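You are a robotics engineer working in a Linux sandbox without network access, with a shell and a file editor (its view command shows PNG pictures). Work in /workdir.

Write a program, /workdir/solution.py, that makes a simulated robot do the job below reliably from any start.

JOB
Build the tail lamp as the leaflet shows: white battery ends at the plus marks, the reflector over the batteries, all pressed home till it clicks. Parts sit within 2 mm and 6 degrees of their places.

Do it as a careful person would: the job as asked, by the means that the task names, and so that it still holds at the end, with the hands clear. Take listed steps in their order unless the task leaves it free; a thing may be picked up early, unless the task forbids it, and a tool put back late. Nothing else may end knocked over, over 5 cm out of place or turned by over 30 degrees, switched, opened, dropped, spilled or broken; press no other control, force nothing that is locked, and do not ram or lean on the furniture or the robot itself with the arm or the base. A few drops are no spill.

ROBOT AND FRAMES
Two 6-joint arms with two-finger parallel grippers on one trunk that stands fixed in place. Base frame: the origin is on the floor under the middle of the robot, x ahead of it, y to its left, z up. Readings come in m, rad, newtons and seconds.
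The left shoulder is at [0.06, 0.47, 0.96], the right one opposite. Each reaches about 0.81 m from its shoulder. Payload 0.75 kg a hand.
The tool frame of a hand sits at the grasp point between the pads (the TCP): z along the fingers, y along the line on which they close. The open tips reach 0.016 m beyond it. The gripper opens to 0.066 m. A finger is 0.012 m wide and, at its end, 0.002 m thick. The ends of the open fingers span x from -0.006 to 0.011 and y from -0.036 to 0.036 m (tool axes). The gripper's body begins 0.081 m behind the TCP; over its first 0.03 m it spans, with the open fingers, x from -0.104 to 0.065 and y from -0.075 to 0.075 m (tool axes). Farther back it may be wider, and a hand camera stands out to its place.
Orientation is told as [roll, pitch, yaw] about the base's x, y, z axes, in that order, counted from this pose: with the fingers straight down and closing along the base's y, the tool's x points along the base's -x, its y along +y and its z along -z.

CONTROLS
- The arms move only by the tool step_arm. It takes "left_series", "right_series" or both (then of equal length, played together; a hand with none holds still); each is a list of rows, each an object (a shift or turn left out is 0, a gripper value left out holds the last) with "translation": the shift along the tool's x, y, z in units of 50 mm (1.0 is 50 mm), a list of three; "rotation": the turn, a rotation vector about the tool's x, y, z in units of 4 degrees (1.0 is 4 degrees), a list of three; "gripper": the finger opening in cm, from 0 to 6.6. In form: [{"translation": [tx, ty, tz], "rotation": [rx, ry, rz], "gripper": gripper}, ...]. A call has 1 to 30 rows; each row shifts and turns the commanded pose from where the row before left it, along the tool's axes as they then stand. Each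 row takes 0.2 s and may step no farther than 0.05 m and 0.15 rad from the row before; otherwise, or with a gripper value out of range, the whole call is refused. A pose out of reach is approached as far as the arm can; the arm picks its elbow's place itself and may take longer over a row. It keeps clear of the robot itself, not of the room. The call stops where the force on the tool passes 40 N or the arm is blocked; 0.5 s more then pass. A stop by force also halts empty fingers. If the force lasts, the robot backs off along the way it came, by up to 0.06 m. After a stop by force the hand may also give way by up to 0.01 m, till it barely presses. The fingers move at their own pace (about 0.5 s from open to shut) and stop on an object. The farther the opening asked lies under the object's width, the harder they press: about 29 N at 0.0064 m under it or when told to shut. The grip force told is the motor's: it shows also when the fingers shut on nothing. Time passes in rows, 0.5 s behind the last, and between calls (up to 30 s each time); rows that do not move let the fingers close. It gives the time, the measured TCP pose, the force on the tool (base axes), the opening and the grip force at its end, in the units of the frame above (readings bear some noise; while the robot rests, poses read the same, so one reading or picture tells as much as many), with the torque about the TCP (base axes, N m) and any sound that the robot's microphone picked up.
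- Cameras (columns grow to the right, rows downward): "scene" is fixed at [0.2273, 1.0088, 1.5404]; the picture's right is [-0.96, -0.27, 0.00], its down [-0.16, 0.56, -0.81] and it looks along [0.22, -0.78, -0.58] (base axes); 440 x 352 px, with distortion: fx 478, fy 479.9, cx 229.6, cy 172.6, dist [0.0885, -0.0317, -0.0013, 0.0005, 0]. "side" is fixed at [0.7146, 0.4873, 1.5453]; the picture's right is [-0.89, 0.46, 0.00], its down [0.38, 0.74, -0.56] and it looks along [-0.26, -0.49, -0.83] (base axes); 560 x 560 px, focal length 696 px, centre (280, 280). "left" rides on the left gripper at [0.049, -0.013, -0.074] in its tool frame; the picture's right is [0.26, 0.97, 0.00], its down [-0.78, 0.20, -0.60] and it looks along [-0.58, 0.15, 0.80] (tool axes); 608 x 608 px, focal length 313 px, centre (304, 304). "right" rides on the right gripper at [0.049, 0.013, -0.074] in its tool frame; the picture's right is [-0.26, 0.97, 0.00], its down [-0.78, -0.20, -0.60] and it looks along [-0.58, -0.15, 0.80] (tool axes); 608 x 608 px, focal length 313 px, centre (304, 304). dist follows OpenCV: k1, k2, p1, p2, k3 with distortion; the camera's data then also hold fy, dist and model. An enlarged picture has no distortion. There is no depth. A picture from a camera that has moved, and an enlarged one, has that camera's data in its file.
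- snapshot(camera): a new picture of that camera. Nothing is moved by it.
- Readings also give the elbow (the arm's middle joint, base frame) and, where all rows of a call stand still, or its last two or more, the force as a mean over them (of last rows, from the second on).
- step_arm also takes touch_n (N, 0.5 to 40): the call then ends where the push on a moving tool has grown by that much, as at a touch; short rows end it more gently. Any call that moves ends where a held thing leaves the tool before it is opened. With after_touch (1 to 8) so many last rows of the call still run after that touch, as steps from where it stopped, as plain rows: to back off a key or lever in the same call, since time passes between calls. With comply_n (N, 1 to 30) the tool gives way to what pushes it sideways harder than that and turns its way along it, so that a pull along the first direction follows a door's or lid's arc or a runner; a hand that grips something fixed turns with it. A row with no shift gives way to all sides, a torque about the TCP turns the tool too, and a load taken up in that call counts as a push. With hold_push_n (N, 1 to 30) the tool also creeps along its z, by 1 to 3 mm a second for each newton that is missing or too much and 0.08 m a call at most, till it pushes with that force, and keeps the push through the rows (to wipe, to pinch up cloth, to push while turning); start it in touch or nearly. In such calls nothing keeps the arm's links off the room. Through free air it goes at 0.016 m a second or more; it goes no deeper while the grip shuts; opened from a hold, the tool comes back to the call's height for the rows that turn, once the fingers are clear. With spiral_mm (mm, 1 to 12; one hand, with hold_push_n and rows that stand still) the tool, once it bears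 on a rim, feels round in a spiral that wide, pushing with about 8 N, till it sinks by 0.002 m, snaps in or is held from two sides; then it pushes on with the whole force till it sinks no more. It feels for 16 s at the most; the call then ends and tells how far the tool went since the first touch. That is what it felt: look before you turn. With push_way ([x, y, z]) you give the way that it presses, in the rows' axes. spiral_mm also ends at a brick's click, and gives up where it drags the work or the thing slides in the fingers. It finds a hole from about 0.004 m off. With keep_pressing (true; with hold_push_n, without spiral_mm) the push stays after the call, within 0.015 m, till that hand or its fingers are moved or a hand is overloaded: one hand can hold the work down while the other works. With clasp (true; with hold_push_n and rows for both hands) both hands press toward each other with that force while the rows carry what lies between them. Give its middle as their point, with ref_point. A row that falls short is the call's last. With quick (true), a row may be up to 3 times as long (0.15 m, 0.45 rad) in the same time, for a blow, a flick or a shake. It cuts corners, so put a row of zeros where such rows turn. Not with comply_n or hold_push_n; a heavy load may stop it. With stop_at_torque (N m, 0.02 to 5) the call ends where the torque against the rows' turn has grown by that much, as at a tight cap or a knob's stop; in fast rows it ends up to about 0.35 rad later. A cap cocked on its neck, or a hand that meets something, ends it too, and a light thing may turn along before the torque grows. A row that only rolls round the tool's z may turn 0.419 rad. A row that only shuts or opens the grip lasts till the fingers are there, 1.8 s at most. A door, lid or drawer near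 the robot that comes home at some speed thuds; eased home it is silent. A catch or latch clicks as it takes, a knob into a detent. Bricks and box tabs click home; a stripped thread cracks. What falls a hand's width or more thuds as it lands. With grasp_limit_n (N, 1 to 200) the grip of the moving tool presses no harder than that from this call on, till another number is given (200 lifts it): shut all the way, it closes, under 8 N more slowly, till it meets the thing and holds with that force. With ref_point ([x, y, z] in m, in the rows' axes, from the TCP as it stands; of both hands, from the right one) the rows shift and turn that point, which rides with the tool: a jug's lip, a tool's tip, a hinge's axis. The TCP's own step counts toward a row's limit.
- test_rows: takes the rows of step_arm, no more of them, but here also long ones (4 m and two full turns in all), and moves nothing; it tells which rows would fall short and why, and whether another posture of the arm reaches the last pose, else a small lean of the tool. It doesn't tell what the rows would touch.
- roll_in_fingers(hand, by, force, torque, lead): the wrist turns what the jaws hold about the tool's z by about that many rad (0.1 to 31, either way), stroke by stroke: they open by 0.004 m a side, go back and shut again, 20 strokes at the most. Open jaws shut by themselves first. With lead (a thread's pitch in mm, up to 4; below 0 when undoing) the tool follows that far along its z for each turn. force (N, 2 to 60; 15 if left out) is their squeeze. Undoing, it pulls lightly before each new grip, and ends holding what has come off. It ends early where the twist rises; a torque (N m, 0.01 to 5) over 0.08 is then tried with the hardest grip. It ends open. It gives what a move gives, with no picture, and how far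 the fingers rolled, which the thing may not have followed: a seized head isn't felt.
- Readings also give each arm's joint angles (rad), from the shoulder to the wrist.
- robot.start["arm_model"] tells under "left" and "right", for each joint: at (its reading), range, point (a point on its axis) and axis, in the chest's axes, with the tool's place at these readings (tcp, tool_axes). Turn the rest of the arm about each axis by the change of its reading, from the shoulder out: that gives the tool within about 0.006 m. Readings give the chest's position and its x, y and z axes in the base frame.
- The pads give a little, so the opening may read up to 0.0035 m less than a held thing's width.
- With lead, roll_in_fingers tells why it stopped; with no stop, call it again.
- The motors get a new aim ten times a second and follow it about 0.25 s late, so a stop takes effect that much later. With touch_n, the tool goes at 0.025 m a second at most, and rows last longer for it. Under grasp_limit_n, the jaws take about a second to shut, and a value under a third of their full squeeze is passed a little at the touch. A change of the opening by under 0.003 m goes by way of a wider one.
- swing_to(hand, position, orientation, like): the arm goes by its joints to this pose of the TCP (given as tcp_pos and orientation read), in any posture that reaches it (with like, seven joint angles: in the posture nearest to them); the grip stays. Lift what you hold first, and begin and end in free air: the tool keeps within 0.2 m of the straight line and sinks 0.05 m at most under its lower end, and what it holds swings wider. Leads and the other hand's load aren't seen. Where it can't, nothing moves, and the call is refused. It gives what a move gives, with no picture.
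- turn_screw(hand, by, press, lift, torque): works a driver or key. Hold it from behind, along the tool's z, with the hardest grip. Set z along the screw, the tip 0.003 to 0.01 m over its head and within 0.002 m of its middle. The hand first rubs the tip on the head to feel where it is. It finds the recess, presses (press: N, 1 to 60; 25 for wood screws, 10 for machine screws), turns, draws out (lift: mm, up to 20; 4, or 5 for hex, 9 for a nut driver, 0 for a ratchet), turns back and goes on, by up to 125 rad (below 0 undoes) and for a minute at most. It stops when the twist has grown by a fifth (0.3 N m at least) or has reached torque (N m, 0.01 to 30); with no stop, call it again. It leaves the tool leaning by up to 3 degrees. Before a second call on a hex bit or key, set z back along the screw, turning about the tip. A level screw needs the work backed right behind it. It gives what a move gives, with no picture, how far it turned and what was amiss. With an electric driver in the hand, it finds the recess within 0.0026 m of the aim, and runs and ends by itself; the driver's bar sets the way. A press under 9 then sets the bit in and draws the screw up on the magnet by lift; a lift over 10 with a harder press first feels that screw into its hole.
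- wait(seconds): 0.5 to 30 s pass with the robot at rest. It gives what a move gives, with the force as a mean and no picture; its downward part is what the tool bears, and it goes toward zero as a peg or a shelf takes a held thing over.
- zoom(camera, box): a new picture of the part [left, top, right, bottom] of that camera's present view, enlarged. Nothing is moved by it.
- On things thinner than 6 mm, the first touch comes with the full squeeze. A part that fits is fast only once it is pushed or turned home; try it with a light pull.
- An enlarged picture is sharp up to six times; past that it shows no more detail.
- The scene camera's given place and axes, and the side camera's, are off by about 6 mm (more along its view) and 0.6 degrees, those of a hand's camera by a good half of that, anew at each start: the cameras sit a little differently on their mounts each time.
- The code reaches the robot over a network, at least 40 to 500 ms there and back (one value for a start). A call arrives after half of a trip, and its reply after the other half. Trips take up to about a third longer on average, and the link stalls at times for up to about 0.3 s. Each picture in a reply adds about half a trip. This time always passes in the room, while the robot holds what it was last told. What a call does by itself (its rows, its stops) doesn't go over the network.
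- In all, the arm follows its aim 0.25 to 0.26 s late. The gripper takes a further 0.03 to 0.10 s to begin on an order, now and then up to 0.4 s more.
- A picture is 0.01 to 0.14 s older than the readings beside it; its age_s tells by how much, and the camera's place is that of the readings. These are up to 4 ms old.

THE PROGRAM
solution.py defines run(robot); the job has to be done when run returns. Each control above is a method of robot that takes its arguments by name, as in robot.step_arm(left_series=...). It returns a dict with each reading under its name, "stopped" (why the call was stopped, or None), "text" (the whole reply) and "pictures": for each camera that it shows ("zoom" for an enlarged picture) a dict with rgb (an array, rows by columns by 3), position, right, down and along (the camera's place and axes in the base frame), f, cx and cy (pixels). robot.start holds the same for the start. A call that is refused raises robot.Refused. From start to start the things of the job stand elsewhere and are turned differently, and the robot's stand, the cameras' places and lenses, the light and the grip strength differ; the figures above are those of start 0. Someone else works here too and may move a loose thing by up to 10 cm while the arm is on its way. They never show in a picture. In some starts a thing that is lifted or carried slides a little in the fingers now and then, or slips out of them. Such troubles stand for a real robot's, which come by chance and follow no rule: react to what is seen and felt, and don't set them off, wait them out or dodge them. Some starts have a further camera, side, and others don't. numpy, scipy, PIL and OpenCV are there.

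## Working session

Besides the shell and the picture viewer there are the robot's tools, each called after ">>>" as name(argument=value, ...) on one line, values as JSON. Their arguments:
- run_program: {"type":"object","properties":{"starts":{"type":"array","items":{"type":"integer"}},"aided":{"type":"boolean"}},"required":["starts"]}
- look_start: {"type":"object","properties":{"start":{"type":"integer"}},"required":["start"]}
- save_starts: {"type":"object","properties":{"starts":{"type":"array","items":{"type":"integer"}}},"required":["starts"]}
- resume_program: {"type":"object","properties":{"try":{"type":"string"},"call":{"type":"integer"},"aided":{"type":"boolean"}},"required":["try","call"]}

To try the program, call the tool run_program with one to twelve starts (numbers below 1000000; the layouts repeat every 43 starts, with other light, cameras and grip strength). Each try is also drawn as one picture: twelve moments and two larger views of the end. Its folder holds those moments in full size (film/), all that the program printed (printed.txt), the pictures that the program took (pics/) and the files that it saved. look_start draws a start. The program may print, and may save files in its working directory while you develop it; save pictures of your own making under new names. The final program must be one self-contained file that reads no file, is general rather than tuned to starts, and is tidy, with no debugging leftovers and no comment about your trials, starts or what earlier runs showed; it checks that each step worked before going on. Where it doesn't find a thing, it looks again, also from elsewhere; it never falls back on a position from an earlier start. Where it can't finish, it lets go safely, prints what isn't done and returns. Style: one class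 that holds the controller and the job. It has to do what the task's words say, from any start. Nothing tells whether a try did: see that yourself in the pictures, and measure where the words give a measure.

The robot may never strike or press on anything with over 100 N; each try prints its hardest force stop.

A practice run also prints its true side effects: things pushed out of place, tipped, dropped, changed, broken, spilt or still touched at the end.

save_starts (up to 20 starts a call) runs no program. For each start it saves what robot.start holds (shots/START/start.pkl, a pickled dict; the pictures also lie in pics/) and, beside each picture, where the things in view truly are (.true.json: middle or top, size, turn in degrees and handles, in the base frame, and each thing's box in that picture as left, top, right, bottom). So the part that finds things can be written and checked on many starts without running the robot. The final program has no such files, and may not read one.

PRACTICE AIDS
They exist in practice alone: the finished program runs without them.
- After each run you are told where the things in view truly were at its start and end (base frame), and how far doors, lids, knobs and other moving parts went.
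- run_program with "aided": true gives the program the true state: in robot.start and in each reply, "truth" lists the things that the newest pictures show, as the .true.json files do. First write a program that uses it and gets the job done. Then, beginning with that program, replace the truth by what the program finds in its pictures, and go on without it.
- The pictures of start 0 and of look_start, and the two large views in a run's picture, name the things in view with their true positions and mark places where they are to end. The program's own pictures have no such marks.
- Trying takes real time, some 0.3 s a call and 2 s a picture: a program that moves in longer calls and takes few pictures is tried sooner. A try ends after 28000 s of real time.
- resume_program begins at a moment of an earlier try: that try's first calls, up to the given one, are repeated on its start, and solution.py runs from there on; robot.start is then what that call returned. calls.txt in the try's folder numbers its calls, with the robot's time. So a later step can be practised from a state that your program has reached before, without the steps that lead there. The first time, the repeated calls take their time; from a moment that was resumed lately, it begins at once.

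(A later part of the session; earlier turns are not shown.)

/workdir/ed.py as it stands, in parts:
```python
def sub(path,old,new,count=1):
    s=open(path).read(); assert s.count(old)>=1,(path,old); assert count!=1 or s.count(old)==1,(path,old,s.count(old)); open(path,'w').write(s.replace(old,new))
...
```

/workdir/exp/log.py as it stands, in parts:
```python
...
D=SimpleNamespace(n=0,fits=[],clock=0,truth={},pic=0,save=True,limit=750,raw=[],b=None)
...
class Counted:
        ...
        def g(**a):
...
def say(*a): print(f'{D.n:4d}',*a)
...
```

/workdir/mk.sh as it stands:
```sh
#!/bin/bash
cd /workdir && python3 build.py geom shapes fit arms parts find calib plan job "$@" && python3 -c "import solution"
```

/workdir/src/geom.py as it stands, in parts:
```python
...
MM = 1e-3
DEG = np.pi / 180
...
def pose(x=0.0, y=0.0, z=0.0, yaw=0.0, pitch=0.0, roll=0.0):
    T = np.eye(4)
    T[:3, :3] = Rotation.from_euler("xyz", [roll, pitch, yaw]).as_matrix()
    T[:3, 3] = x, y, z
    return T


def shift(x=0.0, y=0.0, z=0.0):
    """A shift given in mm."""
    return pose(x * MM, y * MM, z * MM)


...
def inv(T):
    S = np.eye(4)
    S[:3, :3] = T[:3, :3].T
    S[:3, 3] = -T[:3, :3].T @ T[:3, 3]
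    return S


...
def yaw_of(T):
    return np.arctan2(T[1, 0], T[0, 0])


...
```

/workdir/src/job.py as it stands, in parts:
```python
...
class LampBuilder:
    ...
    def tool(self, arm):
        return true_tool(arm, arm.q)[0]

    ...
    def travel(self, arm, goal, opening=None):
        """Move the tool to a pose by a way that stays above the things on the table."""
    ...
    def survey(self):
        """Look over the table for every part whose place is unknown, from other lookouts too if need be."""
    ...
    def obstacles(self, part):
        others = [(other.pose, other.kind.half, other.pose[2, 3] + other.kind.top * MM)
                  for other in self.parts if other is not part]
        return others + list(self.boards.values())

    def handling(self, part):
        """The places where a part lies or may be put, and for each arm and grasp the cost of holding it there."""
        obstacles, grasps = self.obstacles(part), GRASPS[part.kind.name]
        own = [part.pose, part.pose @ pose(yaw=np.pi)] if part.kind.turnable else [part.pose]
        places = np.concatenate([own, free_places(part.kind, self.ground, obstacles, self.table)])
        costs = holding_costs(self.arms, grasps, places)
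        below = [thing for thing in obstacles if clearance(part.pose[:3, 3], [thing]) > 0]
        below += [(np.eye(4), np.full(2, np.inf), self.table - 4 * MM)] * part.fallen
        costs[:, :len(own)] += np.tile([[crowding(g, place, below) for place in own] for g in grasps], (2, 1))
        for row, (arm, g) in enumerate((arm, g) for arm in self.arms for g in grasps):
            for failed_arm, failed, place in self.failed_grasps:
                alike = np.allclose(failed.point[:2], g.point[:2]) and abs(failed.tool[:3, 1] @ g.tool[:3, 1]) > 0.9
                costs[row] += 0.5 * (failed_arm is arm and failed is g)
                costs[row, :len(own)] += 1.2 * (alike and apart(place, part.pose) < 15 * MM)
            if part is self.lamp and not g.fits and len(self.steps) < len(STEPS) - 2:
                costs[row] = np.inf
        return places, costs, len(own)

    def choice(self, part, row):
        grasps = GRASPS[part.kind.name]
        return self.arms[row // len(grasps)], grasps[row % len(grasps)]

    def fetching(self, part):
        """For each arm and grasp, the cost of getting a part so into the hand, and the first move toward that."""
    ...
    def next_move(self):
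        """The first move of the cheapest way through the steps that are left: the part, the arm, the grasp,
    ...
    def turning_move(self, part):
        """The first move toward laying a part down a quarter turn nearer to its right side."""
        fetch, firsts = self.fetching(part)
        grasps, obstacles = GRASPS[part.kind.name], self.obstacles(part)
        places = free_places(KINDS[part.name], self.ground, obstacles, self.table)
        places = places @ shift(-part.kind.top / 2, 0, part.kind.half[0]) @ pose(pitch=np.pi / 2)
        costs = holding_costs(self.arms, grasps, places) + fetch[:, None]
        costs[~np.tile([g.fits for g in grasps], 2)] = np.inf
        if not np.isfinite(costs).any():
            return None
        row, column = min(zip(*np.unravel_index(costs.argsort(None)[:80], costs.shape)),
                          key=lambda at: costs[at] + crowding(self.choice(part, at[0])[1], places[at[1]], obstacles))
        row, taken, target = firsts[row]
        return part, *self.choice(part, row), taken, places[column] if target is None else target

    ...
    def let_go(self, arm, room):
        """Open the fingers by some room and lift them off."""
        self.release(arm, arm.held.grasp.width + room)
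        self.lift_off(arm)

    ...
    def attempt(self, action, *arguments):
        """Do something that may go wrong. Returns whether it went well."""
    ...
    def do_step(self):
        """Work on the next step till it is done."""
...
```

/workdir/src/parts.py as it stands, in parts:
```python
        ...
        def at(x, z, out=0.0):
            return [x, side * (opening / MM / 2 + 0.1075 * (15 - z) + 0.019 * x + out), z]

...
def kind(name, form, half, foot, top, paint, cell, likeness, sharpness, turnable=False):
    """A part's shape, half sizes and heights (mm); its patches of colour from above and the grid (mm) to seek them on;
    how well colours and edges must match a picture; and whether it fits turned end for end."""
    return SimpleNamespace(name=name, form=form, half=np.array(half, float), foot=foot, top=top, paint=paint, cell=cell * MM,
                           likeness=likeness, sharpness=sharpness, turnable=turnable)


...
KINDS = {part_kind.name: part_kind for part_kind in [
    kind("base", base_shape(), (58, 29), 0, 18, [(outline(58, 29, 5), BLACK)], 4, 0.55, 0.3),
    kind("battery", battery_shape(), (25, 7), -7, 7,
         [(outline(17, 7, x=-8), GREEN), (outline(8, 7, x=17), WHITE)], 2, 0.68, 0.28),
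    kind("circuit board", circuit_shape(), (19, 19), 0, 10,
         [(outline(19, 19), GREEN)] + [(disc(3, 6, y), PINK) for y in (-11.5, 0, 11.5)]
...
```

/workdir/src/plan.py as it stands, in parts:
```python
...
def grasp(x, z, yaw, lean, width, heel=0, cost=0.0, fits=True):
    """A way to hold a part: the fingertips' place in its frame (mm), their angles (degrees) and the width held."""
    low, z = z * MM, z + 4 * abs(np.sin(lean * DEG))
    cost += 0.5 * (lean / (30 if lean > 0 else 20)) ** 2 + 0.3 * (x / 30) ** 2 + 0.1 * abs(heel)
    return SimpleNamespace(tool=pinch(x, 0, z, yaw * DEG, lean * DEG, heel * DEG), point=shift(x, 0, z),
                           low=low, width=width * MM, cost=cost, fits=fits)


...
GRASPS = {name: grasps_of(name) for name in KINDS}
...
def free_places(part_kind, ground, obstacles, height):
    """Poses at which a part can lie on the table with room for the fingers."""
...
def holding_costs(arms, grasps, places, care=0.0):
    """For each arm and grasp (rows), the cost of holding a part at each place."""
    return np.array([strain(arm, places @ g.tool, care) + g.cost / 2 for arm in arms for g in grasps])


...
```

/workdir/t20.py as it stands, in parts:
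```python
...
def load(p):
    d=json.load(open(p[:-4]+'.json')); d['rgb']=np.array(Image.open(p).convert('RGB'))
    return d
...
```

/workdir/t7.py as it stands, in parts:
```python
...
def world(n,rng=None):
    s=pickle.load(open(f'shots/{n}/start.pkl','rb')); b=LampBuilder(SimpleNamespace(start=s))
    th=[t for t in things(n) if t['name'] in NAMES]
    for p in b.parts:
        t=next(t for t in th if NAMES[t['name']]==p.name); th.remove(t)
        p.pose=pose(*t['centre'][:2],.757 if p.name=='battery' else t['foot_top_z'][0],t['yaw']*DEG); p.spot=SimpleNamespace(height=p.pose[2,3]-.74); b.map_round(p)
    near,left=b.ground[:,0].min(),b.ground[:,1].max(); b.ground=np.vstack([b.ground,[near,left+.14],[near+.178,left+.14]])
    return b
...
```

```bash
cd /workdir; cat src/parts.py src/plan.py
```

```text
from arms import *

# ---------------------------------------------------------------- the lamp's parts and the fingers

def base_shape():
    plate, wall, well = outline(58, 29, 4.8), outline(54, 25, 2), outline(51.5, 22.5)
    edges = [loop(plate, 0), loop(plate, 4.9), loop(wall, 4.9), loop(wall, 10.9), loop(well, 10.9), loop(well, 5)]
    solids, rods = [prism(plate, 0, 4.9)] + fence((54, 25), (51.5, 22.5), 0, 10.9), []
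    for y in (13, -13):
        rail = outline(16.9, 3, x=29.1, y=y)
        edges += [loop(rail, 11.9), loop(rail, 5), loop(disc(0.85, 16, y, 8), 16.9)]
        solids.append(prism(rail, 0, 11.9))
        rods.append(rod([16, y, 12], [16, y, 15], 1.6))
        blocks = [(outline(0.76, 5, x=x, y=y), 17.8) for x in (-49.85, 3.81)]
        for x in (-41, -5):
            blocks += [(outline(2.8, 0.97, x=x, y=y + side * 8.58), 13.8) for side in (1, -1)]
            edges.append(loop(outline(2.8, 7.6, x=x, y=y), 6.5))
        for block, top in blocks:
            edges += [loop(block, top), posts(block, 5, top)]
            solids.append(prism(block, 0, top))
        edges += [loop(outline(1.11, 0.62, x=-34.87, y=y - 0.67), 5),
                  loop(outline(2.1, 0.4, x=-12.05, y=y), 5), loop(outline(0.4, 2.1, x=-12.05, y=y), 5)]
        edges += [line([x + side * 2.75, y - 2.7, 5], [x + side * 0.69, y + 2.9, 5], 1)
                  for x in (-26.74, -21.15) for side in (1, -1)]
    return shape(edges, solids, rods)


def battery_shape():
    rings = [loop(disc(7, count=32), z) for z in (-25, 9, 23.7)] + [loop(disc(2.5, count=12), 25)]
    upright = shape(rings, [prism(disc(6.95, count=16), -25, 23.7)], [rod([0, 0, -25], [0, 0, 23.7], 7)])
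    return moved(upright, pose(pitch=90 * DEG))


def circuit_shape():
    plate, chip = outline(19, 19, 1.5), outline(3.5, 5, x=-12.5)
    edges = [loop(plate, 0, 1), loop(plate, 1.6, 1), loop(chip, 1.6, 1), loop(chip, 3.3, 1)]
    edges += [loop(disc(r, -13, y, count), z) for y in (13, -13) for r, count, z in ((2, 12, 0), (2, 12, 1.6), (3.42, 16, 1.6))]
    leds = (-11.5, 0, 11.5)
    edges += [loop(disc(2.5, 6, y, 12), 1.6) for y in leds]
    solids = [prism(plate, 0, 1.6), prism(chip, 0, 3.3)] + [prism(disc(2.3, 6, y, 8), 0, 9.5) for y in leds]
    return shape(edges, solids, [rod([6, y, 1.6], [6, y, 7.5], 2.5) for y in leds])


def mirror_shape():
    block = outline(11, 18.5)
    holes = [loop(disc(radius, 0, y, 24), z) for y in (-11.5, 0, 11.5) for radius, z in ((5.15, 10), (2.9, 0))]
    return shape([loop(block, 0, 1), loop(block, 10, 1), posts(block, 0, 10)] + holes, [prism(block, 0, 10)])


def seal_shape():
    rings = [loop(ring, z) for ring in (outline(58, 29, 5), outline(54.27, 25.27, 1.8)) for z in (0, 2)]
    return shape(rings, fence((58, 29), (54.27, 25.27), 0, 2), white=loop(outline(56.2, 27.2, 3.4), 2))


def lens_shape():
    body, rims = outline(58, 29, 4.8), (outline(28.6, 24.6, 3, x=-26), outline(26.5, 22.5, 2, x=-26))
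    edges = [loop(body, 0), loop(body, 24)] + [loop(rim, z) for rim in rims for z in (24, 26)]
    return shape(edges, [prism(body, 0, 24)] + fence((28.6, 24.6), (26.5, 22.5), 24, 26, -26))


def reflector_shape():
    plate = outline(26, 22, 2)
    return shape([loop(plate, 0, 1), loop(plate, 7, 1)], [prism(plate, 0, 7)])


def fingers_shape(opening):
    """The two fingers in the tool frame, for an opening in m."""
    edges, solids = [], []
    for side in (1, -1):
        def at(x, z, out=0.0):
            return [x, side * (opening / MM / 2 + 0.1075 * (15 - z) + 0.019 * x + out), z]

        front, back, apex = at(9.38, 16.27), at(-0.48, 15.89), at(3.03, -1.28)
        edges += [line(front, back, 0.5), line(front, at(16.05, -20), 1), line(back, at(-22.5, -45), 1),
                  line(apex, at(6.48, -20), 1), line(apex, at(-12.86, -45), 1),
                  line(at(9.07, 16.27, 2.23), at(15.45, -15, 12.1), 1)]
        blade = [(9.4, 16.3, 2.2), (-0.5, 15.9, 2.2), (18, -30, 16), (-26, -55, 18), (18, -55, 18)]
        heel = [(18, -30, 16), (26, -41, 17), (26, -49, 18), (19, -56, 18), (19, -81, 18), (-20, -81, 18), (-26, -55, 18)]
        solids += [hull([at(x, z, out) for x, z, thick in part for out in (0, thick)]) for part in (blade, heel)]
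    return shape(edges, solids)


def kind(name, form, half, foot, top, paint, cell, likeness, sharpness, turnable=False):
    """A part's shape, half sizes and heights (mm); its patches of colour from above and the grid (mm) to seek them on;
    how well colours and edges must match a picture; and whether it fits turned end for end."""
    return SimpleNamespace(name=name, form=form, half=np.array(half, float), foot=foot, top=top, paint=paint, cell=cell * MM,
                           likeness=likeness, sharpness=sharpness, turnable=turnable)


BLACK, SILVER, WHITE, GROUND = (-0.7, -0.08, -0.1), (0.4, -0.08, -0.11), (0.45, -0.2, -0.3), (0, 0, 0)
GREEN, DARK_RED, RED, PINK = (-0.25, -0.7, 0.05), (-0.8, 0.9, -0.05), (-0.1, 1.0, -0.35), (0, 0.3, -0.2)
KINDS = {part_kind.name: part_kind for part_kind in [
    kind("base", base_shape(), (58, 29), 0, 18, [(outline(58, 29, 5), BLACK)], 4, 0.55, 0.3),
    kind("battery", battery_shape(), (25, 7), -7, 7,
         [(outline(17, 7, x=-8), GREEN), (outline(8, 7, x=17), WHITE)], 2, 0.68, 0.28),
    kind("circuit board", circuit_shape(), (19, 19), 0, 10,
         [(outline(19, 19), GREEN)] + [(disc(3, 6, y), PINK) for y in (-11.5, 0, 11.5)]
         + [(disc(3.4, -13, y), GROUND) for y in (-13, 13)], 2, 0.5, 0.33),
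    kind("mirror block", mirror_shape(), (11, 18.5), 0, 10,
         [(outline(11, 18.5), SILVER)] + [(disc(4.6, 0, y), BLACK) for y in (-11.5, 0, 11.5)], 2, 0.5, 0.4, True),
    kind("seal", seal_shape(), (58, 29), 0, 2,
         [(outline(58, 29, 5), WHITE), (outline(54.3, 25.3, 2), GROUND)], 2, 0.5, 0.4, True),
    kind("lens", lens_shape(), (58, 29), 0, 26, [(outline(58, 29, 5), DARK_RED)], 4, 0.6, 0.35),
    kind("reflector", reflector_shape(), (26, 22), 0, 7, [(outline(26, 22), RED)], 3, 0.65, 0.36, True),
]}


def lying(way, name, thickness, height, pitch, half, top, paint, turnable=False):
    """The kind of a part that has come to rest with its middle at a height (mm), turned about its y axis (degrees)."""
    upright, middle = KINDS[name], shift(z=height) @ pose(pitch=pitch * DEG)
    form = moved(upright.form, middle @ shift(z=-thickness / 2))
    turned = kind(f"{way} {name}", form, half, 0, top, paint, 2, 0.5, upright.sharpness, turnable)
    upright.middle, turned.middle = shift(z=thickness / 2), middle
    return turned


KINDS.update((part_kind.name, part_kind) for part_kind in [
    lying("overturned", "circuit board", 1.6, 7.1, 197.2, (18.5, 19), 13.5, [(outline(18, 19), GREEN)]),
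    lying("overturned", "mirror block", 10, 5, 180, (11, 18.5), 10,
          [(outline(11, 18.5), SILVER)] + [(disc(2.9, 0, y), BLACK) for y in (-11.5, 0, 11.5)], True),
    lying("standing", "mirror block", 10, 11, -90, (5, 18.5), 22, [(outline(8, 18.5), SILVER)])])
# Parts that come on a board: their height over the table, the board's middle in their frame, and its half sizes (mm).
BOARDS = {"battery": (17, (0, 22.5), (36, 44)), "circuit board": (18, (33, 48), (62, 78)),
          "seal": (18, (0, -36), (62, 78)), "reflector": (18, (-30, 48), (62, 78))}


def corners(part_kind, margin=0.0):
    return np.array([[x, y, z] for x, y in outline(*part_kind.half + margin) for z in (part_kind.foot, part_kind.top)]) * MM


def with_part(lamp_kind, name, seat):
    """The lamp's kind once another part sits in it."""
    part_kind, form = KINDS[name], moved(KINDS[name].form, seat)
    if name in ("battery", "mirror block"):
        form = shape([np.zeros((0, 6))], form.solids)
    paint = [(carry(seat, np.c_[polygon, np.zeros(len(polygon))] * MM)[:, :2] / MM, tint)
             for polygon, tint in part_kind.paint if name != "seal"]
    return SimpleNamespace(**{**vars(lamp_kind), "form": joined([lamp_kind.form, form]), "paint": lamp_kind.paint + paint,
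                              "top": max(lamp_kind.top, seat[2, 3] / MM + part_kind.top), "likeness": 0.4})
from calib import *

# ---------------------------------------------------------------- grasps, steps and the choice among them

def grasp(x, z, yaw, lean, width, heel=0, cost=0.0, fits=True):
    """A way to hold a part: the fingertips' place in its frame (mm), their angles (degrees) and the width held."""
    low, z = z * MM, z + 4 * abs(np.sin(lean * DEG))
    cost += 0.5 * (lean / (30 if lean > 0 else 20)) ** 2 + 0.3 * (x / 30) ** 2 + 0.1 * abs(heel)
    return SimpleNamespace(tool=pinch(x, 0, z, yaw * DEG, lean * DEG, heel * DEG), point=shift(x, 0, z),
                           low=low, width=width * MM, cost=cost, fits=fits)


def plain_grasps(z, widths, leans):
    return [grasp(0, z, yaw + end, lean, width) for yaw, width in widths for end in (0, 180) for lean in leans]


def grasps_of(name):
    leans = (-16, -8, 0, 8, 16, 24)
    ends = [(0, 1), (180, -1)]
    if name == "base":
        return ([grasp(way * x, 1.5, yaw, lean, 58) for yaw, way in ends for x in (0, 15, 30) for lean in (*leans, 32, 40)]
                + [grasp(52.75, 6, yaw, lean, 2.5, cost=0.8, fits=False) for yaw in (90, -90) for lean in (16, 24, 32, 40)])
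    if name == "lens":
        return ([grasp(way * x, 11, yaw, lean, 58, fits=x < 30 and lean < 40)
                 for yaw, way in ends for x in (0, 18, 32) for lean in (*leans, 32, 40)])
    if name == "seal":
        return (plain_grasps(-1.3, [(0, 58)], leans)
                + [grasp(56.1, -1.3, yaw, lean, 3.7, cost=1, fits=False) for yaw in (90, -90) for lean in (0, 12, 24)])
    if name.startswith(("overturned", "standing")):  # here, the grasps that fit are those for a quarter turn
        width, z = 2 * KINDS[name].half[1], 1.5 if name.startswith("overturned") else 7
        return ([grasp(0, z, yaw, lean, width, fits=False) for yaw, _ in ends for lean in (0, 16, 32)]
                + [grasp(-1, z, yaw, -way * lean, width) for yaw, way in ends for lean in (36, 45, 52)])
    return {"battery": plain_grasps(-2, [(0, 14)], (*leans, 32)),
            "circuit board": plain_grasps(-1, [(0, 38), (90, 38)], leans),
            "mirror block": plain_grasps(3.5, [(0, 37), (90, 22)], (*leans, 32, 40)),
            "reflector": plain_grasps(4, [(0, 44), (90, 52)], leans)}[name]


def ring(reach, push, slant):
    """For a part that goes round the lamp's wall: the height in the lamp at which fingertips are beside it, with its
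    play, and that at which they push its end (mm); the pitch (degrees) from which one end is still up on the wall."""
    pushes = [grasp(end * 76, push, yaw, lean, 16, cost=-2) for yaw in (0, 180) for end in (-1, 1) for lean in (-4, 4, 11, 18)]
    return SimpleNamespace(reach=reach, pushes=pushes, slant=slant * DEG)


def step(name, seat, entry, play, care, ring=None, clicks=True):
    """A step of the leaflet: the part's seat in the base, the height over it at which the part is guided, and its play
    (mm); what an awkward posture costs; whether the part goes round the wall; and whether it clicks."""
    return SimpleNamespace(name=name, seat=shift(*seat), entry=entry, play=play, care=care, ring=ring, clicks=clicks)


STEPS = [
    step("battery", (-22.6, 13, 13.5), 11.5, 0.6, 0.7),
    step("battery", (-22.6, -13, 13.5), 11.5, 0.6, 0.7),
    step("circuit board", (29, 0, 12), 5, 0.5, 1.0),
    step("mirror block", (35, 0, 13.6), 8.5, 0.6, 0.7, clicks=False),
    step("seal", (0, 0, 5), 6.1, 1.0, 1.2, ring((7, 1.2), 1.2, 1.6), clicks=False),
    step("lens", (0, 0, 7.3), 3.6, 1.0, 1.2, ring((22, 4), 23, 0.55)),
    step("reflector", (-26, 0, 31.3), 2.2, 0.35, 1.5),
]
GRASPS = {name: grasps_of(name) for name in KINDS}
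DEPTH_PLAY = {"base": 1.5, "battery": 1.5, "mirror block": 2, "lens": 3}  # mm that the fingertips may be too high or low
MOVE_COSTS = {"base": 1.0, "lens": 0.8, "mirror block": 0.8, "reflector": 2.0, "circuit board": 6.0, "battery": 6.0, "seal": 6.0}


def hand_points(opening):
    """Points on the outside of the fingers and of the gripper's body, in the tool frame."""
    fingers = [(x, opening / MM / 2 + out, z) for z, out, xs in ((16, 3, (0, 9)), (3, 8, (-5, 12)), (-10, 13, (-10, 14)),
                                                                 (-30, 24, (-16, 18)), (-60, 23, (-22, 22))) for x in xs]
    body = [(-24, 75, -87), (24, 75, -87), (65, 15, -81), (-104, 16, -111)]
    return np.array([(x, side * y, z) for x, y, z in fingers + body for side in (1, -1)]) * MM


def strain(arm, tools, care=0.0):
    """How awkward poses of the tool are for an arm; endless where it can't take them. Care asks for a bent elbow."""
    cost = np.full(len(tools), np.inf)
    near = np.linalg.norm(wrist_of(arm.chain, tools), axis=1) < arm.chain.lengths.sum() - 5 * MM
    offset, sag, _ = np.split(arm.errors, 3)
    q = inverse(arm.chain, tools[near]) - offset - sag * [0, -0.55, -0.3, 0, 0, 0]
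    low, high = arm.chain.limits.T
    room = np.minimum(q - low, high - q).min(1)
    straight = 12 * care * np.maximum(1.05 - q[:, 2], 0) ** 2 + 10 * np.maximum(0.75 - q[:, 2], 0) ** 2
    spare, close = np.ones(len(q)), tools[near, 0, 3] < arm.chain.trunk[0] + 0.19
    spare[close] = trunk_room(arm.chain, q[close], hand_points(WIDE_OPEN)) - (15 * MM if care else 0)
    cramped = 100 * np.maximum(0.24 - room, 0) ** 2 + 2 * np.maximum(1 - spare / (25 * MM), 0) ** 2
    able = (room > 0.22) & (q[:, 2] > 0.58) if care else (room > 0.12) & (q[:, 2] > STRAIGHT_ELBOW + 0.1)
    able &= spare > 6 * MM
    cost[near] = np.where(able, straight + cramped + 0.3 * q[:, 3] ** 2 + 0.01 * q[:, 5] ** 2, np.inf)
    return cost


def clearance(points, obstacles):
    """How far points are, across the table, from the nearest of some rectangles (pose, half sizes in mm, top)."""
    least = np.full(points.shape[:-1], np.inf)
    for T, half, _ in obstacles:
        beyond = np.abs(carry(inv(T), points)[..., :2]) - half * MM
        least = np.minimum(least, np.linalg.norm(np.maximum(beyond, 0), axis=-1) + np.minimum(beyond.max(-1), 0))
    return least


def has_room(part_kind, places, ground, obstacles, margin):
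    """At which poses a part lies on the known ground (points) and, with a margin (mm), clear of the obstacles."""
    half, bounds = part_kind.half * MM, ConvexHull(ground).equations
    axes, middles = places[:, :2, :2], places[:, :2, 3]
    feet = (axes @ outline(*half * 0.7).T).transpose(0, 2, 1) + middles[:, None]
    free = (feet @ bounds[:, :2].T + bounds[:, 2] < 0).all((1, 2))
    half = half + np.array(margin) * MM
    for T, other, _ in obstacles:
        between, overlap = middles - T[:2, 3], np.abs(T[:2, :2].T @ axes)
        free &= np.any(np.c_[np.abs(between @ T[:2, :2]) - overlap @ half - other * MM,
                             np.abs(between[:, None] @ axes)[:, 0] - other * MM @ overlap - half] > 0, axis=1)
    return free


def free_places(part_kind, ground, obstacles, height):
    """Poses at which a part can lie on the table with room for the fingers."""
    long = part_kind.half.max() > 30
    xs, ys = (np.arange(a, b, 15 * MM) for a, b in zip(ground.min(0), ground.max(0)))
    x, y, yaw = (a.ravel() for a in np.meshgrid(xs, ys, np.arange(0, 360, 20 if long else 45) * DEG))
    places = np.tile(pose(z=height - part_kind.foot * MM), (len(x), 1, 1))
    places[:, :3, :3] = Rotation.from_rotvec(np.outer(yaw, UP)).as_matrix()
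    places[:, 0, 3], places[:, 1, 3] = x, y
    return places[has_room(part_kind, places, ground, obstacles, (9 if long else 16, 16))]


def holding_costs(arms, grasps, places, care=0.0):
    """For each arm and grasp (rows), the cost of holding a part at each place."""
    return np.array([strain(arm, places @ g.tool, care) + g.cost / 2 for arm in arms for g in grasps])


def pushing_costs(arms, pushes, places, obstacles):
    """For each arm and push (rows), the cost of pushing a ring's end with the lamp at each place."""
    high = [thing for thing in obstacles if thing[2] > places[0, 2, 3] + pushes[0].low - 3 * MM]
    tips = np.array([[(places @ g.point @ shift(y=y))[:, :3, 3] for y in (-18, 0, 18)] for g in pushes])
    free = np.tile(clearance(tips, high).min(1) > 9 * MM, (len(arms), 1))
    return np.where(free, holding_costs(arms, pushes, places), np.inf)


def crowding(held, place, obstacles):
    """A cost for open fingers or a hand that would come down on a neighbouring thing."""
    points = carry(place @ held.tool, hand_points(min(held.width + 14 * MM, WIDE_OPEN)))
    depths = [np.minimum(2 * MM - clearance(points, [thing]), thing[2] + 2 * MM - points[:, 2]).max() for thing in obstacles]
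    return 0.8 * max([0, *depths]) / MM
```

```bash
cd /workdir; cat exp/log.py; cat t7.py; cat ed.py; cat build.py
```

```text
import pickle,time,traceback
np.set_printoptions(precision=1,suppress=True,linewidth=200)
SC=np.array([MM]*3+[DEG]*3)
NAMES={'lamp base':'base','red lens':'lens','white seal':'seal','circuit board':'circuit board','red reflector':'reflector','mirror block':'mirror block','green battery':'battery'}
D=SimpleNamespace(n=0,fits=[],clock=0,truth={},pic=0,save=True,limit=750,raw=[],b=None)
def draw(view,items,gam=0.65):
    im=np.ascontiguousarray((255*(view.rgb[...,::-1]/255.)**gam).astype('uint8'))
    cols=[(0,255,0),(255,0,255),(255,255,0),(0,255,255),(255,0,0)]
    for k,it in enumerate(items):
        rows,_=visible_edges(view,it[0],it[1],it[2])
        for u in project(view,carry(it[1],rows[:,:3])):
            cv2.circle(im,(int(u[0]*16),int(u[1]*16)),9,cols[k%5],-1,cv2.LINE_AA,4)
    return im
class Counted:
    def __init__(s,robot): s.r=robot; s.start=robot.start; s.Refused=robot.Refused
    def __getattr__(s,k):
        f=getattr(s.r,k)
        def g(**a):
            D.n+=1
            if D.n>D.limit: raise SystemError('call limit')
            r=f(**a); D.clock=r.get('clock',D.clock); D.reply=r
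            if r.get('truth'): D.truth=r['truth']
            for key in r:
                if 'out of reach' in key: print('      [call',D.n,'SHORT',r[key],']')
            if r.get('heard') or r.get('stopped'): print('      [call',D.n,'heard',r.get('heard'),'stopped',r.get('stopped'),']')
            return r
        return g
_best_fit=best_fit
def best_fit(view,form,guess,spread,covers=(),tries=1):
    f=_best_fit(view,form,guess,spread,covers,tries); D.fits.append((view,form,f,covers,guess)); return f
def P(T): return 'None' if T is None else '(%.0f %.0f %.1f %.0f°)'%(*(T[:3,3]*1000),yaw_of(T)/DEG)
def fits_text(tag,save=True):
    out=' '.join('%.2f/%d%s'%(f.score,f.count,twist(inv(g)@f.T)/SC) for v,form,f,c,g in D.fits)
    if D.fits and save and D.save:
        v=D.fits[-1][0]; best={}
        for vv,form,f,c,g in D.fits:
            if vv is v and (id(form) not in best or merit(f)>merit(best[id(form)][0])): best[id(form)]=(f,form,c)
        cv2.imwrite(f'd{D.n:04d}_{tag}.jpg'.replace(' ','_'),draw(v,[(form,f.T,c) for f,form,c in best.values()]),[1,80])
    D.fits.clear(); return out
def hook(name,before=None,after=None):
    old=getattr(LampBuilder,name)
    def new(self,*a,**k):
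        if before: before(self,*a,**k)
        r='raised'
        try:
            r=old(self,*a,**k); return r
        finally:
            if after: after(self,r,*a,**k)
    setattr(LampBuilder,name,new)
def say(*a): print(f'{D.n:4d}',*a)
def gtext(g): return 'x%.0f yaw%.0f lean%.0f heel%.0f w%.0f'%(g.point[0,3]/MM,yaw_of(g.tool)/DEG,np.degrees(np.arcsin(-g.tool[2,0])),np.degrees(np.arcsin(g.tool[2,1])),g.width/MM)
hook('find_fingertips',after=lambda b,r,arm,v:say(' eye',arm.name,fits_text('eye',False)))
hook('candidates',after=lambda b,r,arm,v,part,lenient:(lambda t:D.fits.clear() or (t and say('  cand',part.name,t[:200],'|',' '.join('%s%s%.2f/%.2f'%(c.kind.name[:4],P(c.pose),c.worth,c.fit.score) for c in r if r!='raised'))))(' '.join('%.2f/%d'%(x[2].score,x[2].count) for x in D.fits)))
hook('survey',before=lambda b:setattr(D,'missing',[p for p in b.parts if p.pose is None]),after=lambda b,r:D.missing and say('SURVEY',' '.join(p.kind.name+P(p.pose) for p in D.missing),'table %.1f'%(b.table/MM),'clock',D.clock))
hook('next_move',after=lambda b,r:r!='raised' and r and say('MOVE',r[0].name,r[1].name,gtext(r[2]),'from',P(r[3]),'to',P(r[4]),'clock',D.clock))
hook('sight',after=lambda b,r,arm,part,far:say('  sight',part.kind.name,'far' if far else 'near',r,fits_text('sight_'+part.name),P(part.pose)))
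def _mh(b,r,arm,view=None):
    if view is None: say('  held',fits_text('held'),'width %.1f'%(arm.width/MM))
hook('measure_held',after=_mh)
def _cmp(b,r,arm,far=False):
    rel=twist(inv(b.lamp.pose@b.steps[0].seat)@b.tool(arm)@arm.held.grip)/SC if arm.held and b.lamp.pose is not None else None
    say('  cmp',fits_text('cmp'),'REL',rel)
hook('compare',after=_cmp)
def _home(b,r,arm,goal,point,tol,tries=10,joints=None):
    if D.n>D.n0: say('   home',r,D.n-D.n0,b.miss_of(arm,goal,point)[0]/SC,'q3 %.2f'%arm.q[2])
hook('home_in',before=lambda b,*a:setattr(D,'n0',D.n),after=_home)
hook('grip',after=lambda b,r,arm,o,*a:say('   grip %.1f -> %.1f'%(o/MM,arm.width/MM)))
def _bd(b,r,arm,force,point):
    say('   bear',force,'z %.1f'%((b.tool(arm)@point)[2,3]/MM),np.array(D.reply[arm.name+'_force']))
hook('bear_down',after=_bd)
hook('lower',after=lambda b,r,arm,step,*a:arm.held and say('  lowered',b.off_seat(arm,step)))
def _lie(b,r,arm,part,step):
    sc=' '.join('%.2f'%x[2].score for x in D.fits)+' '+str([k for k in ('hooked','level') if r!='raised' and getattr(r,k)]); fits_text('lie')
    if part.pose is None: return say('  LIE lost',sc)
    say('  LIE',part.name,twist(inv(b.lamp.pose@step.seat)@part.pose)/SC,'tip',carry(inv(b.lamp.pose)@b.tool(arm),TIP)/MM,sc,P(b.lamp.pose))
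hook('lie_of',after=_lie)
hook('shove',before=lambda b,arm,*s:setattr(D,'tip0',carry(inv(b.lamp.pose)@b.tool(arm),TIP)/MM),after=lambda b,r,arm,*s:say('     shove',np.array(s).ravel(),'from',D.tip0,'to',carry(inv(b.lamp.pose)@b.tool(arm),TIP)/MM))
hook('push_ring',after=lambda b,r,arm,part,step,end:say('  PUSH',r,end))
_shows=shows_seal
def shows_seal(view,T,covers):
    r=_shows(view,T,covers); say('  shows_seal',r); return r
hook('leave_lamp',before=lambda b,*a:D.fits.clear(),after=lambda b,r,*a:say('  left lamp',r,fits_text('well')))
hook('turning_move',after=lambda b,r,p:say('TURN',p.kind.name,r and r!='raised' and (r[1].name,gtext(r[2]),r[2].fits,P(r[3]),P(r[4]))))
hook('best_push',after=lambda b,r,arm,part,step,end:say('   best_push',end,'%.2f'%r[0],gtext(r[1])))
hook('put_down',before=lambda b,arm,place:say(' put_down',P(place)))
hook('seat_seen',after=lambda b,r,arm,part,step,h:say('  seat_seen',fits_text('seating'),'OFF',r if r is None or isinstance(r,str) else twist(inv(step.seat)@r)/SC))
hook('fit_in',after=lambda b,r,*a:say(' FIT_IN',r,'seated',b.seated is not None,'clock',D.clock))
hook('draw_nearer',before=lambda b,arm,part,pull,end:say('PULL',part.name,arm.name,gtext(pull),P(part.pose),P(end)))
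def _rel(b,arm):
    return twist(inv(b.lamp.pose@b.steps[0].seat)@b.tool(arm)@arm.held.grip)/SC if arm.held and b.lamp.pose is not None and b.steps else None
def _fo(b,r,arm,path,opening=None,speed=25*MM,touching=False):
    if arm.held and b.steps and touching and speed<=3*MM and b.lamp.pose is not None and abs(_rel(b,arm)[0])<15: say('      rel',_rel(b,arm),'F',np.array(D.reply[arm.name+'_force']),'want',(path[-1]-D.q0)*1e3,'got',(arm.q-D.q0)*1e3)
    elif not arm.held and touching: say('      tip',carry(b.tool(arm),TIP)/MM,'F',np.array(D.reply[arm.name+'_force']))
hook('follow',before=lambda b,arm,*a,**k:setattr(D,'q0',arm.q.copy()),after=_fo)
hook('widen_ground',after=lambda b,r,l:say('GROUND',b.ground.min(0)/MM,b.ground.max(0)/MM))
hook('drive',before=lambda b,arm,*a,**k:setattr(D,'pre',(arm.aim.copy(),arm.q.copy())),after=lambda b,r,arm,aims,*a,**k:D.raw.append((D.n,arm.index,D.pre,np.array(aims),arm.q.copy(),arm.lag.copy(),D.reply[arm.name+'_force'],D.reply[arm.name+'_wrist_torque'])))
def run(robot):
    import sys; out=sys.stdout; sys.stdout=open('log.txt','w',buffering=1)
    b=D.b=LampBuilder(Counted(robot))
    try: b.build()
    except Exception: print(traceback.format_exc())
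    say('END clock',D.clock)
    pickle.dump((robot.start['arm_model'],D.raw),open('raw.pkl','wb'))
    sys.stdout.close(); sys.stdout=out
    print(''.join([l for l in open('log.txt') if l.startswith(('Giving','Not done','The lamp','Traceback'))]),'troubles',open('log.txt').read().count('Trouble'))
from sv import *
from job import *
from lay import things
import time
def world(n,rng=None):
    s=pickle.load(open(f'shots/{n}/start.pkl','rb')); b=LampBuilder(SimpleNamespace(start=s))
    th=[t for t in things(n) if t['name'] in NAMES]
    for p in b.parts:
        t=next(t for t in th if NAMES[t['name']]==p.name); th.remove(t)
        p.pose=pose(*t['centre'][:2],.757 if p.name=='battery' else t['foot_top_z'][0],t['yaw']*DEG); p.spot=SimpleNamespace(height=p.pose[2,3]-.74); b.map_round(p)
    near,left=b.ground[:,0].min(),b.ground[:,1].max(); b.ground=np.vstack([b.ground,[near,left+.14],[near+.178,left+.14]])
    return b
if __name__=='__main__':
  for n in map(int,sys.argv[1:]):
    try: b=world(n)
    except StopIteration: print(n,'incomplete'); continue
    t0=time.time(); out=[]
    for k in range(20):
        if not b.steps: break
        move=b.next_move(); far=b.parts[1] if move else max(b.parts[:2],key=b.remoteness)
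        pull=b.best_pull(far) if not move or b.remoteness(far)>2 else None
        if pull:
            out.append(f"PULL {far.name[:4]}:{pull[0].name[0]}{np.degrees(np.arcsin(-pull[1].tool[2,0])):.0f}({inverse(pull[0].chain,far.pose@pull[1].tool)[2]:.2f}){(pull[2]-far.pose)[:2,3]*1000}"); far.pose=pull[2]; continue
        if not move: out.append('NO WAY'); break
        part,arm,g,taken,target=move
        lean=np.degrees(np.arcsin(-g.tool[2,0])); q1=inverse(arm.chain,taken@g.tool)[2]
        dest=target if target is not None else b.lamp.pose@b.steps[0].seat; q2=inverse(arm.chain,dest@g.tool)[2]
        out.append(f"{part.name[:4]}:{arm.name[0]}{lean:.0f}({q1:.2f},{q2:.2f})"+(f">[{dest[0,3]:.2f},{dest[1,3]:.2f},{yaw_of(dest)/DEG:.0f}]" if target is not None else '')+('!' if not g.fits else ''))
        if target is None: b.steps.pop(0); b.parts.remove(part)
        else: part.pose=target
    print(n,f'{(time.time()-t0)/k:.1f}s',' '.join(out),flush=True)
def sub(path,old,new,count=1):
    s=open(path).read(); assert s.count(old)>=1,(path,old); assert count!=1 or s.count(old)==1,(path,old,s.count(old)); open(path,'w').write(s.replace(old,new))
A='src/arms.py'; P='src/plan.py'; J='src/job.py'; L='exp/log.py'; K='src/parts.py'; F='src/find.py'
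import re,sys
def strip(p):
    s=open(p).read()
    return re.sub(r'^from (geom|shapes|fit|arms|parts|find|calib|plan|job) import \*\n+','',s,flags=re.M).strip('\n')
open('solution.py','w').write('\n\n\n'.join(strip(p if '/' in p else f'src/{p}.py') for p in sys.argv[1:])+'\n')
```

```bash
cd /workdir; cat > exp/flip.py <<'EOF'
import pickle as _pk
FLIP={}
for _n,_a in ((0,90),(3,120),(5,90),(9,120)):
    FLIP[tuple(_pk.load(open(f'/workdir/shots/{_n}/start.pkl','rb'))['left_tcp_pos'])]=_a
EOF
python3 - <<'EOF'
import pickle
for n in (0,3,5,9,12):
    s=pickle.load(open(f'/workdir/shots/{n}/start.pkl','rb')); print(n,s['left_tcp_pos'],s['right_tcp_pos'])
EOF
cat > t22.py <<'EOF'
from t7 import *
np.set_printoptions(precision=1,suppress=True)
def P(T): return 'None' if T is None else '(%.0f %.0f %.1f %.0f° up%.2f)'%(*(T[:3,3]*1000),yaw_of(T)/DEG,T[2,2])
def gtext(g): return 'x%.0f yaw%.0f lean%.0f w%.0f'%(g.point[0,3]/MM,yaw_of(g.tool)/DEG,np.degrees(np.arcsin(-g.tool[2,0])),g.width/MM)
rng=np.random.default_rng(0)
for n in map(int,sys.argv[1:]):
  for k,name in ((2,'overturned circuit board'),(3,'overturned mirror block'),(3,'standing mirror block')):
    b=world(n); del b.steps[:k],b.parts[1:1+k]
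    p=b.parts[1]; p.kind=KINDS[name]; p.fallen=True
    pl=free_places(p.kind,b.ground,b.obstacles(p),b.table); p.pose=pl[rng.integers(len(pl))]
    t0=time.time(); m=b.turning_move(p)
    print(n,name,P(p.pose),m and (m[1].name,gtext(m[2]),m[2].fits,P(m[3]),P(m[4]),'tool z',(m[4]@m[2].tool)[:3,2].round(2), (m[3]@m[2].tool)[:3,2].round(2)),'%.1fs'%(time.time()-t0),flush=True)
EOF
(python3 t22.py 0 3 & python3 t22.py 5 9 & python3 t7.py 0 & python3 t7.py 3 & wait) 2>&1; nproc
```

```text
0 [0.4001, 0.2787, 0.9775] [0.3343, -0.113, 0.9849]
3 [0.3376, 0.1048, 1.0456] [0.4009, -0.2251, 0.9998]
5 [0.4121, 0.2517, 1.0326] [0.3304, -0.1225, 0.9827]
9 [0.3467, 0.2343, 0.9885] [0.3374, -0.1029, 1.012]
12 [0.3285, 0.1301, 0.9927] [0.3211, -0.1462, 1.02]
5 overturned circuit board (499 367 740.0 45° up1.00) ('left', 'x-1 yaw180 lean36 w38', True, '(499 367 740.0 45° up1.00)', '(372 412 758.5 0° up0.00)', 'tool z', array([-0.8,  0. , -0.6]), array([ 0.4,  0.4, -0.8])) 1.2s
0 overturned circuit board (419 402 740.0 -90° up1.00) ('left', 'x-1 yaw180 lean36 w38', True, '(419 402 740.0 -90° up1.00)', '(382 432 758.5 0° up0.00)', 'tool z', array([-0.8,  0. , -0.6]), array([-0. , -0.6, -0.8])) 1.2s
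0 overturned mirror block (419 342 740.0 45° up1.00) ('left', 'x-1 yaw180 lean36 w37', True, '(419 342 740.0 -135° up1.00)', '(369 432 751.0 0° up0.00)', 'tool z', array([-0.8,  0. , -0.6]), array([-0.4, -0.4, -0.8])) 1.3s
5 overturned mirror block (454 127 740.0 -90° up1.00) ('left', 'x-1 yaw180 lean36 w37', True, '(454 127 740.0 -90° up1.00)', '(374 412 751.0 0° up0.00)', 'tool z', array([-0.8,  0. , -0.6]), array([-0. , -0.6, -0.8])) 1.4s
5 standing mirror block (409 82 740.0 180° up1.00) ('left', 'x0 yaw180 lean-0 w37', False, '(409 82 740.0 180° up1.00)', '(454 82 740.0 -45° up1.00)', 'tool z', array([ 0.,  0., -1.]), array([-0., -0., -1.])) 1.2s
0 standing mirror block (569 162 740.0 90° up1.00) ('left', 'x0 yaw0 lean16 w37', False, '(569 162 740.0 90° up1.00)', '(464 357 740.0 135° up1.00)', 'tool z', array([ 0.2, -0.2, -1. ]), array([ 0. , -0.3, -1. ])) 1.5s
9 overturned circuit board (396 162 740.0 -135° up1.00) ('left', 'x-1 yaw180 lean36 w38', True, '(396 162 740.0 -135° up1.00)', '(301 256 758.5 -45° up0.00)', 'tool z', array([-0.6,  0.6, -0.6]), array([-0.4, -0.4, -0.8])) 2.1s
3 overturned circuit board (481 -107 740.0 135° up1.00) ('right', 'x0 yaw180 lean-0 w38', False, '(481 -107 740.0 135° up1.00)', '(436 -92 740.0 45° up1.00)', 'tool z', array([-0.,  0., -1.]), array([-0., -0., -1.])) 2.2s
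9 overturned mirror block (351 147 740.0 45° up1.00) ('left', 'x-1 yaw180 lean36 w37', True, '(351 147 740.0 45° up1.00)', '(288 255 751.0 -45° up0.00)', 'tool z', array([-0.6,  0.6, -0.6]), array([ 0.4,  0.4, -0.8])) 2.3s
3 overturned mirror block (361 -107 740.0 -90° up1.00) ('left', 'x-1 yaw180 lean36 w37', True, '(361 -107 740.0 -90° up1.00)', '(283 241 751.0 -45° up0.00)', 'tool z', array([-0.6,  0.6, -0.6]), array([-0. , -0.6, -0.8])) 3.1s
9 standing mirror block (411 27 740.0 -90° up1.00) ('left', 'x-1 yaw180 lean36 w37', True, '(411 27 740.0 -90° up1.00)', '(283 259 745.0 -45° up0.00)', 'tool z', array([-0.6,  0.6, -0.6]), array([-0. , -0.6, -0.8])) 2.9s
3 standing mirror block (271 -227 740.0 -135° up1.00) ('right', 'x0 yaw0 lean-0 w37', False, '(271 -227 740.0 -135° up1.00)', '(436 -77 740.0 -45° up1.00)', 'tool z', array([-0., -0., -1.]), array([-0.,  0., -1.])) 2.8s
0 5.4s base:l24(0.99,1.81)>[0.37,0.10,180] batt:l-0(1.04,1.33) batt:l16(0.91,1.65) circ:l-0(1.93,1.57) mirr:r24(1.34,0.96) seal:l-0(1.53,1.47) lens:r32(0.97,1.04)>[0.49,0.04,80]! lens:l16(0.87,1.71) refl:l-0(1.86,1.36)
3 10.5s base:r24(1.02,1.55)>[0.32,-0.06,160] batt:r-0(1.97,1.53) batt:r-0(1.82,1.40) circ:l8(1.82,1.04) mirr:r-0(2.15,1.53) seal:r16(1.08,1.54) lens:r-0(1.38,1.49) refl:r-0(0.92,1.45)
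2
```

```bash
cd /workdir; python3 - <<'EOF'
from ed import *
sub(P,'''def crowding(held, place, obstacles):''','''def slab(top):
    """An obstacle that has no end."""
    return np.eye(4), np.full(2, np.inf), top


def crowding(held, place, obstacles):''')
sub(J,"below += [(np.eye(4), np.full(2, np.inf), self.table - 4 * MM)] * part.fallen","below += [slab(self.table - 4 * MM)] * part.fallen")
sub(J,'''        row, column = min(zip(*np.unravel_index(costs.argsort(None)[:80], costs.shape)),''','''        obstacles.append(slab(self.table - 2 * MM))
        row, column = min(zip(*np.unravel_index(costs.argsort(None)[:200], costs.shape)),''')
EOF
cat > exp/flip.py <<'EOF'
FLIP={0.4001:90,0.3376:118,0.4121:90,0.3467:118}
_build=LampBuilder.build; _turning=LampBuilder.turning_move; _put=LampBuilder.put_down
def _pose_for(self,part):
    fetch,firsts=self.fetching(part); grasps,obstacles=GRASPS[part.kind.name],self.obstacles(part)
    places=free_places(KINDS[part.name],self.ground,obstacles,self.table)
    places=places@shift(0,0,part.kind.half[0]+14)@pose(pitch=(106 if part.name[0]=='c' else D.flip)*DEG)
    costs=holding_costs(self.arms,grasps,places)+fetch[:,None]
    costs[~np.tile([g.fits for g in grasps],2)]=np.inf
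    obstacles.append(slab(self.table))
    row,column=min(zip(*np.unravel_index(costs.argsort(None)[:400],costs.shape)),key=lambda at:costs[at]+crowding(self.choice(part,at[0])[1],places[at[1]],obstacles))
    say('HARNESS cost',costs[row,column],crowding(self.choice(part,row)[1],places[column],obstacles))
    if not np.isfinite(costs[row,column]): part.kind=KINDS[part.name]; return self.next_move()
    row,taken,target=firsts[row]
    return part,*self.choice(part,row),taken,places[column] if target is None else target
LampBuilder.turning_move=lambda self,part:_pose_for(self,part) if part.kind.name.startswith('up') else _turning(self,part)
def _put_down(self,arm,place):
    part=arm.held
    if not(part.kind.name.startswith('up') and place[2,2]<0.5): return _put(self,arm,place)
    self.travel(arm,place@inv(part.grip)); self.let_go(arm,14*MM)
    say('HARNESS dropped',part.name,P(place)); part.kind=KINDS[part.name]; part.pose=None; part.spot=None; part.fallen=True
LampBuilder.put_down=_put_down
def _harness(self):
    D.flip=FLIP.get(round(self.robot.start['left_tcp_pos'][0],4))
    if not D.flip: return _build(self)
    self.survey()
    self.steps[:4]=self.steps[2:4]+self.steps[:2]; self.parts[1:5]=self.parts[3:5]+self.parts[1:3]
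    try:
        for z,w in ((-1,38),(3.5,37)):
            part=self.parts[1]; name='upright '+part.name
            part.kind=SimpleNamespace(**{**vars(part.kind),'name':name})
            GRASPS[name]=[grasp(0,z,yaw,lean,w,fits=False) for yaw in (0,180) for lean in (0,16,32)]+[grasp(0,z,yaw,-way*lean,w) for yaw,way in ((0,1),(180,-1)) for lean in (40,46,52)]
            self.do_step()
    except LookupError as t: print('Giving up',t)
    for arm in self.arms: self.attempt(self.park,arm)
LampBuilder.build=_harness
EOF
./mk.sh exp/log.py exp/flip.py && python3 t22.py 0 9
```

```text
0 overturned circuit board (419 402 740.0 -90° up1.00) ('left', 'x-1 yaw180 lean36 w38', True, '(419 402 740.0 -90° up1.00)', '(382 432 758.5 0° up0.00)', 'tool z', array([-0.8,  0. , -0.6]), array([-0. , -0.6, -0.8])) 0.6s
0 overturned mirror block (419 342 740.0 45° up1.00) ('left', 'x-1 yaw180 lean36 w37', True, '(419 342 740.0 -135° up1.00)', '(369 432 751.0 0° up0.00)', 'tool z', array([-0.8,  0. , -0.6]), array([-0.4, -0.4, -0.8])) 0.7s
0 standing mirror block (569 162 740.0 90° up1.00) ('left', 'x0 yaw0 lean16 w37', False, '(569 162 740.0 90° up1.00)', '(464 357 740.0 135° up1.00)', 'tool z', array([ 0.2, -0.2, -1. ]), array([ 0. , -0.3, -1. ])) 0.7s
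9 overturned circuit board (396 162 740.0 -135° up1.00) ('left', 'x-1 yaw180 lean36 w38', True, '(396 162 740.0 -135° up1.00)', '(301 256 758.5 -45° up0.00)', 'tool z', array([-0.6,  0.6, -0.6]), array([-0.4, -0.4, -0.8])) 1.0s
9 overturned mirror block (351 147 740.0 45° up1.00) ('left', 'x-1 yaw180 lean36 w37', True, '(351 147 740.0 45° up1.00)', '(288 255 751.0 -45° up0.00)', 'tool z', array([-0.6,  0.6, -0.6]), array([ 0.4,  0.4, -0.8])) 1.2s
9 standing mirror block (411 27 740.0 -90° up1.00) ('left', 'x-1 yaw180 lean36 w37', True, '(411 27 740.0 -90° up1.00)', '(283 259 745.0 -45° up0.00)', 'tool z', array([-0.6,  0.6, -0.6]), array([-0. , -0.6, -0.8])) 1.2s
```

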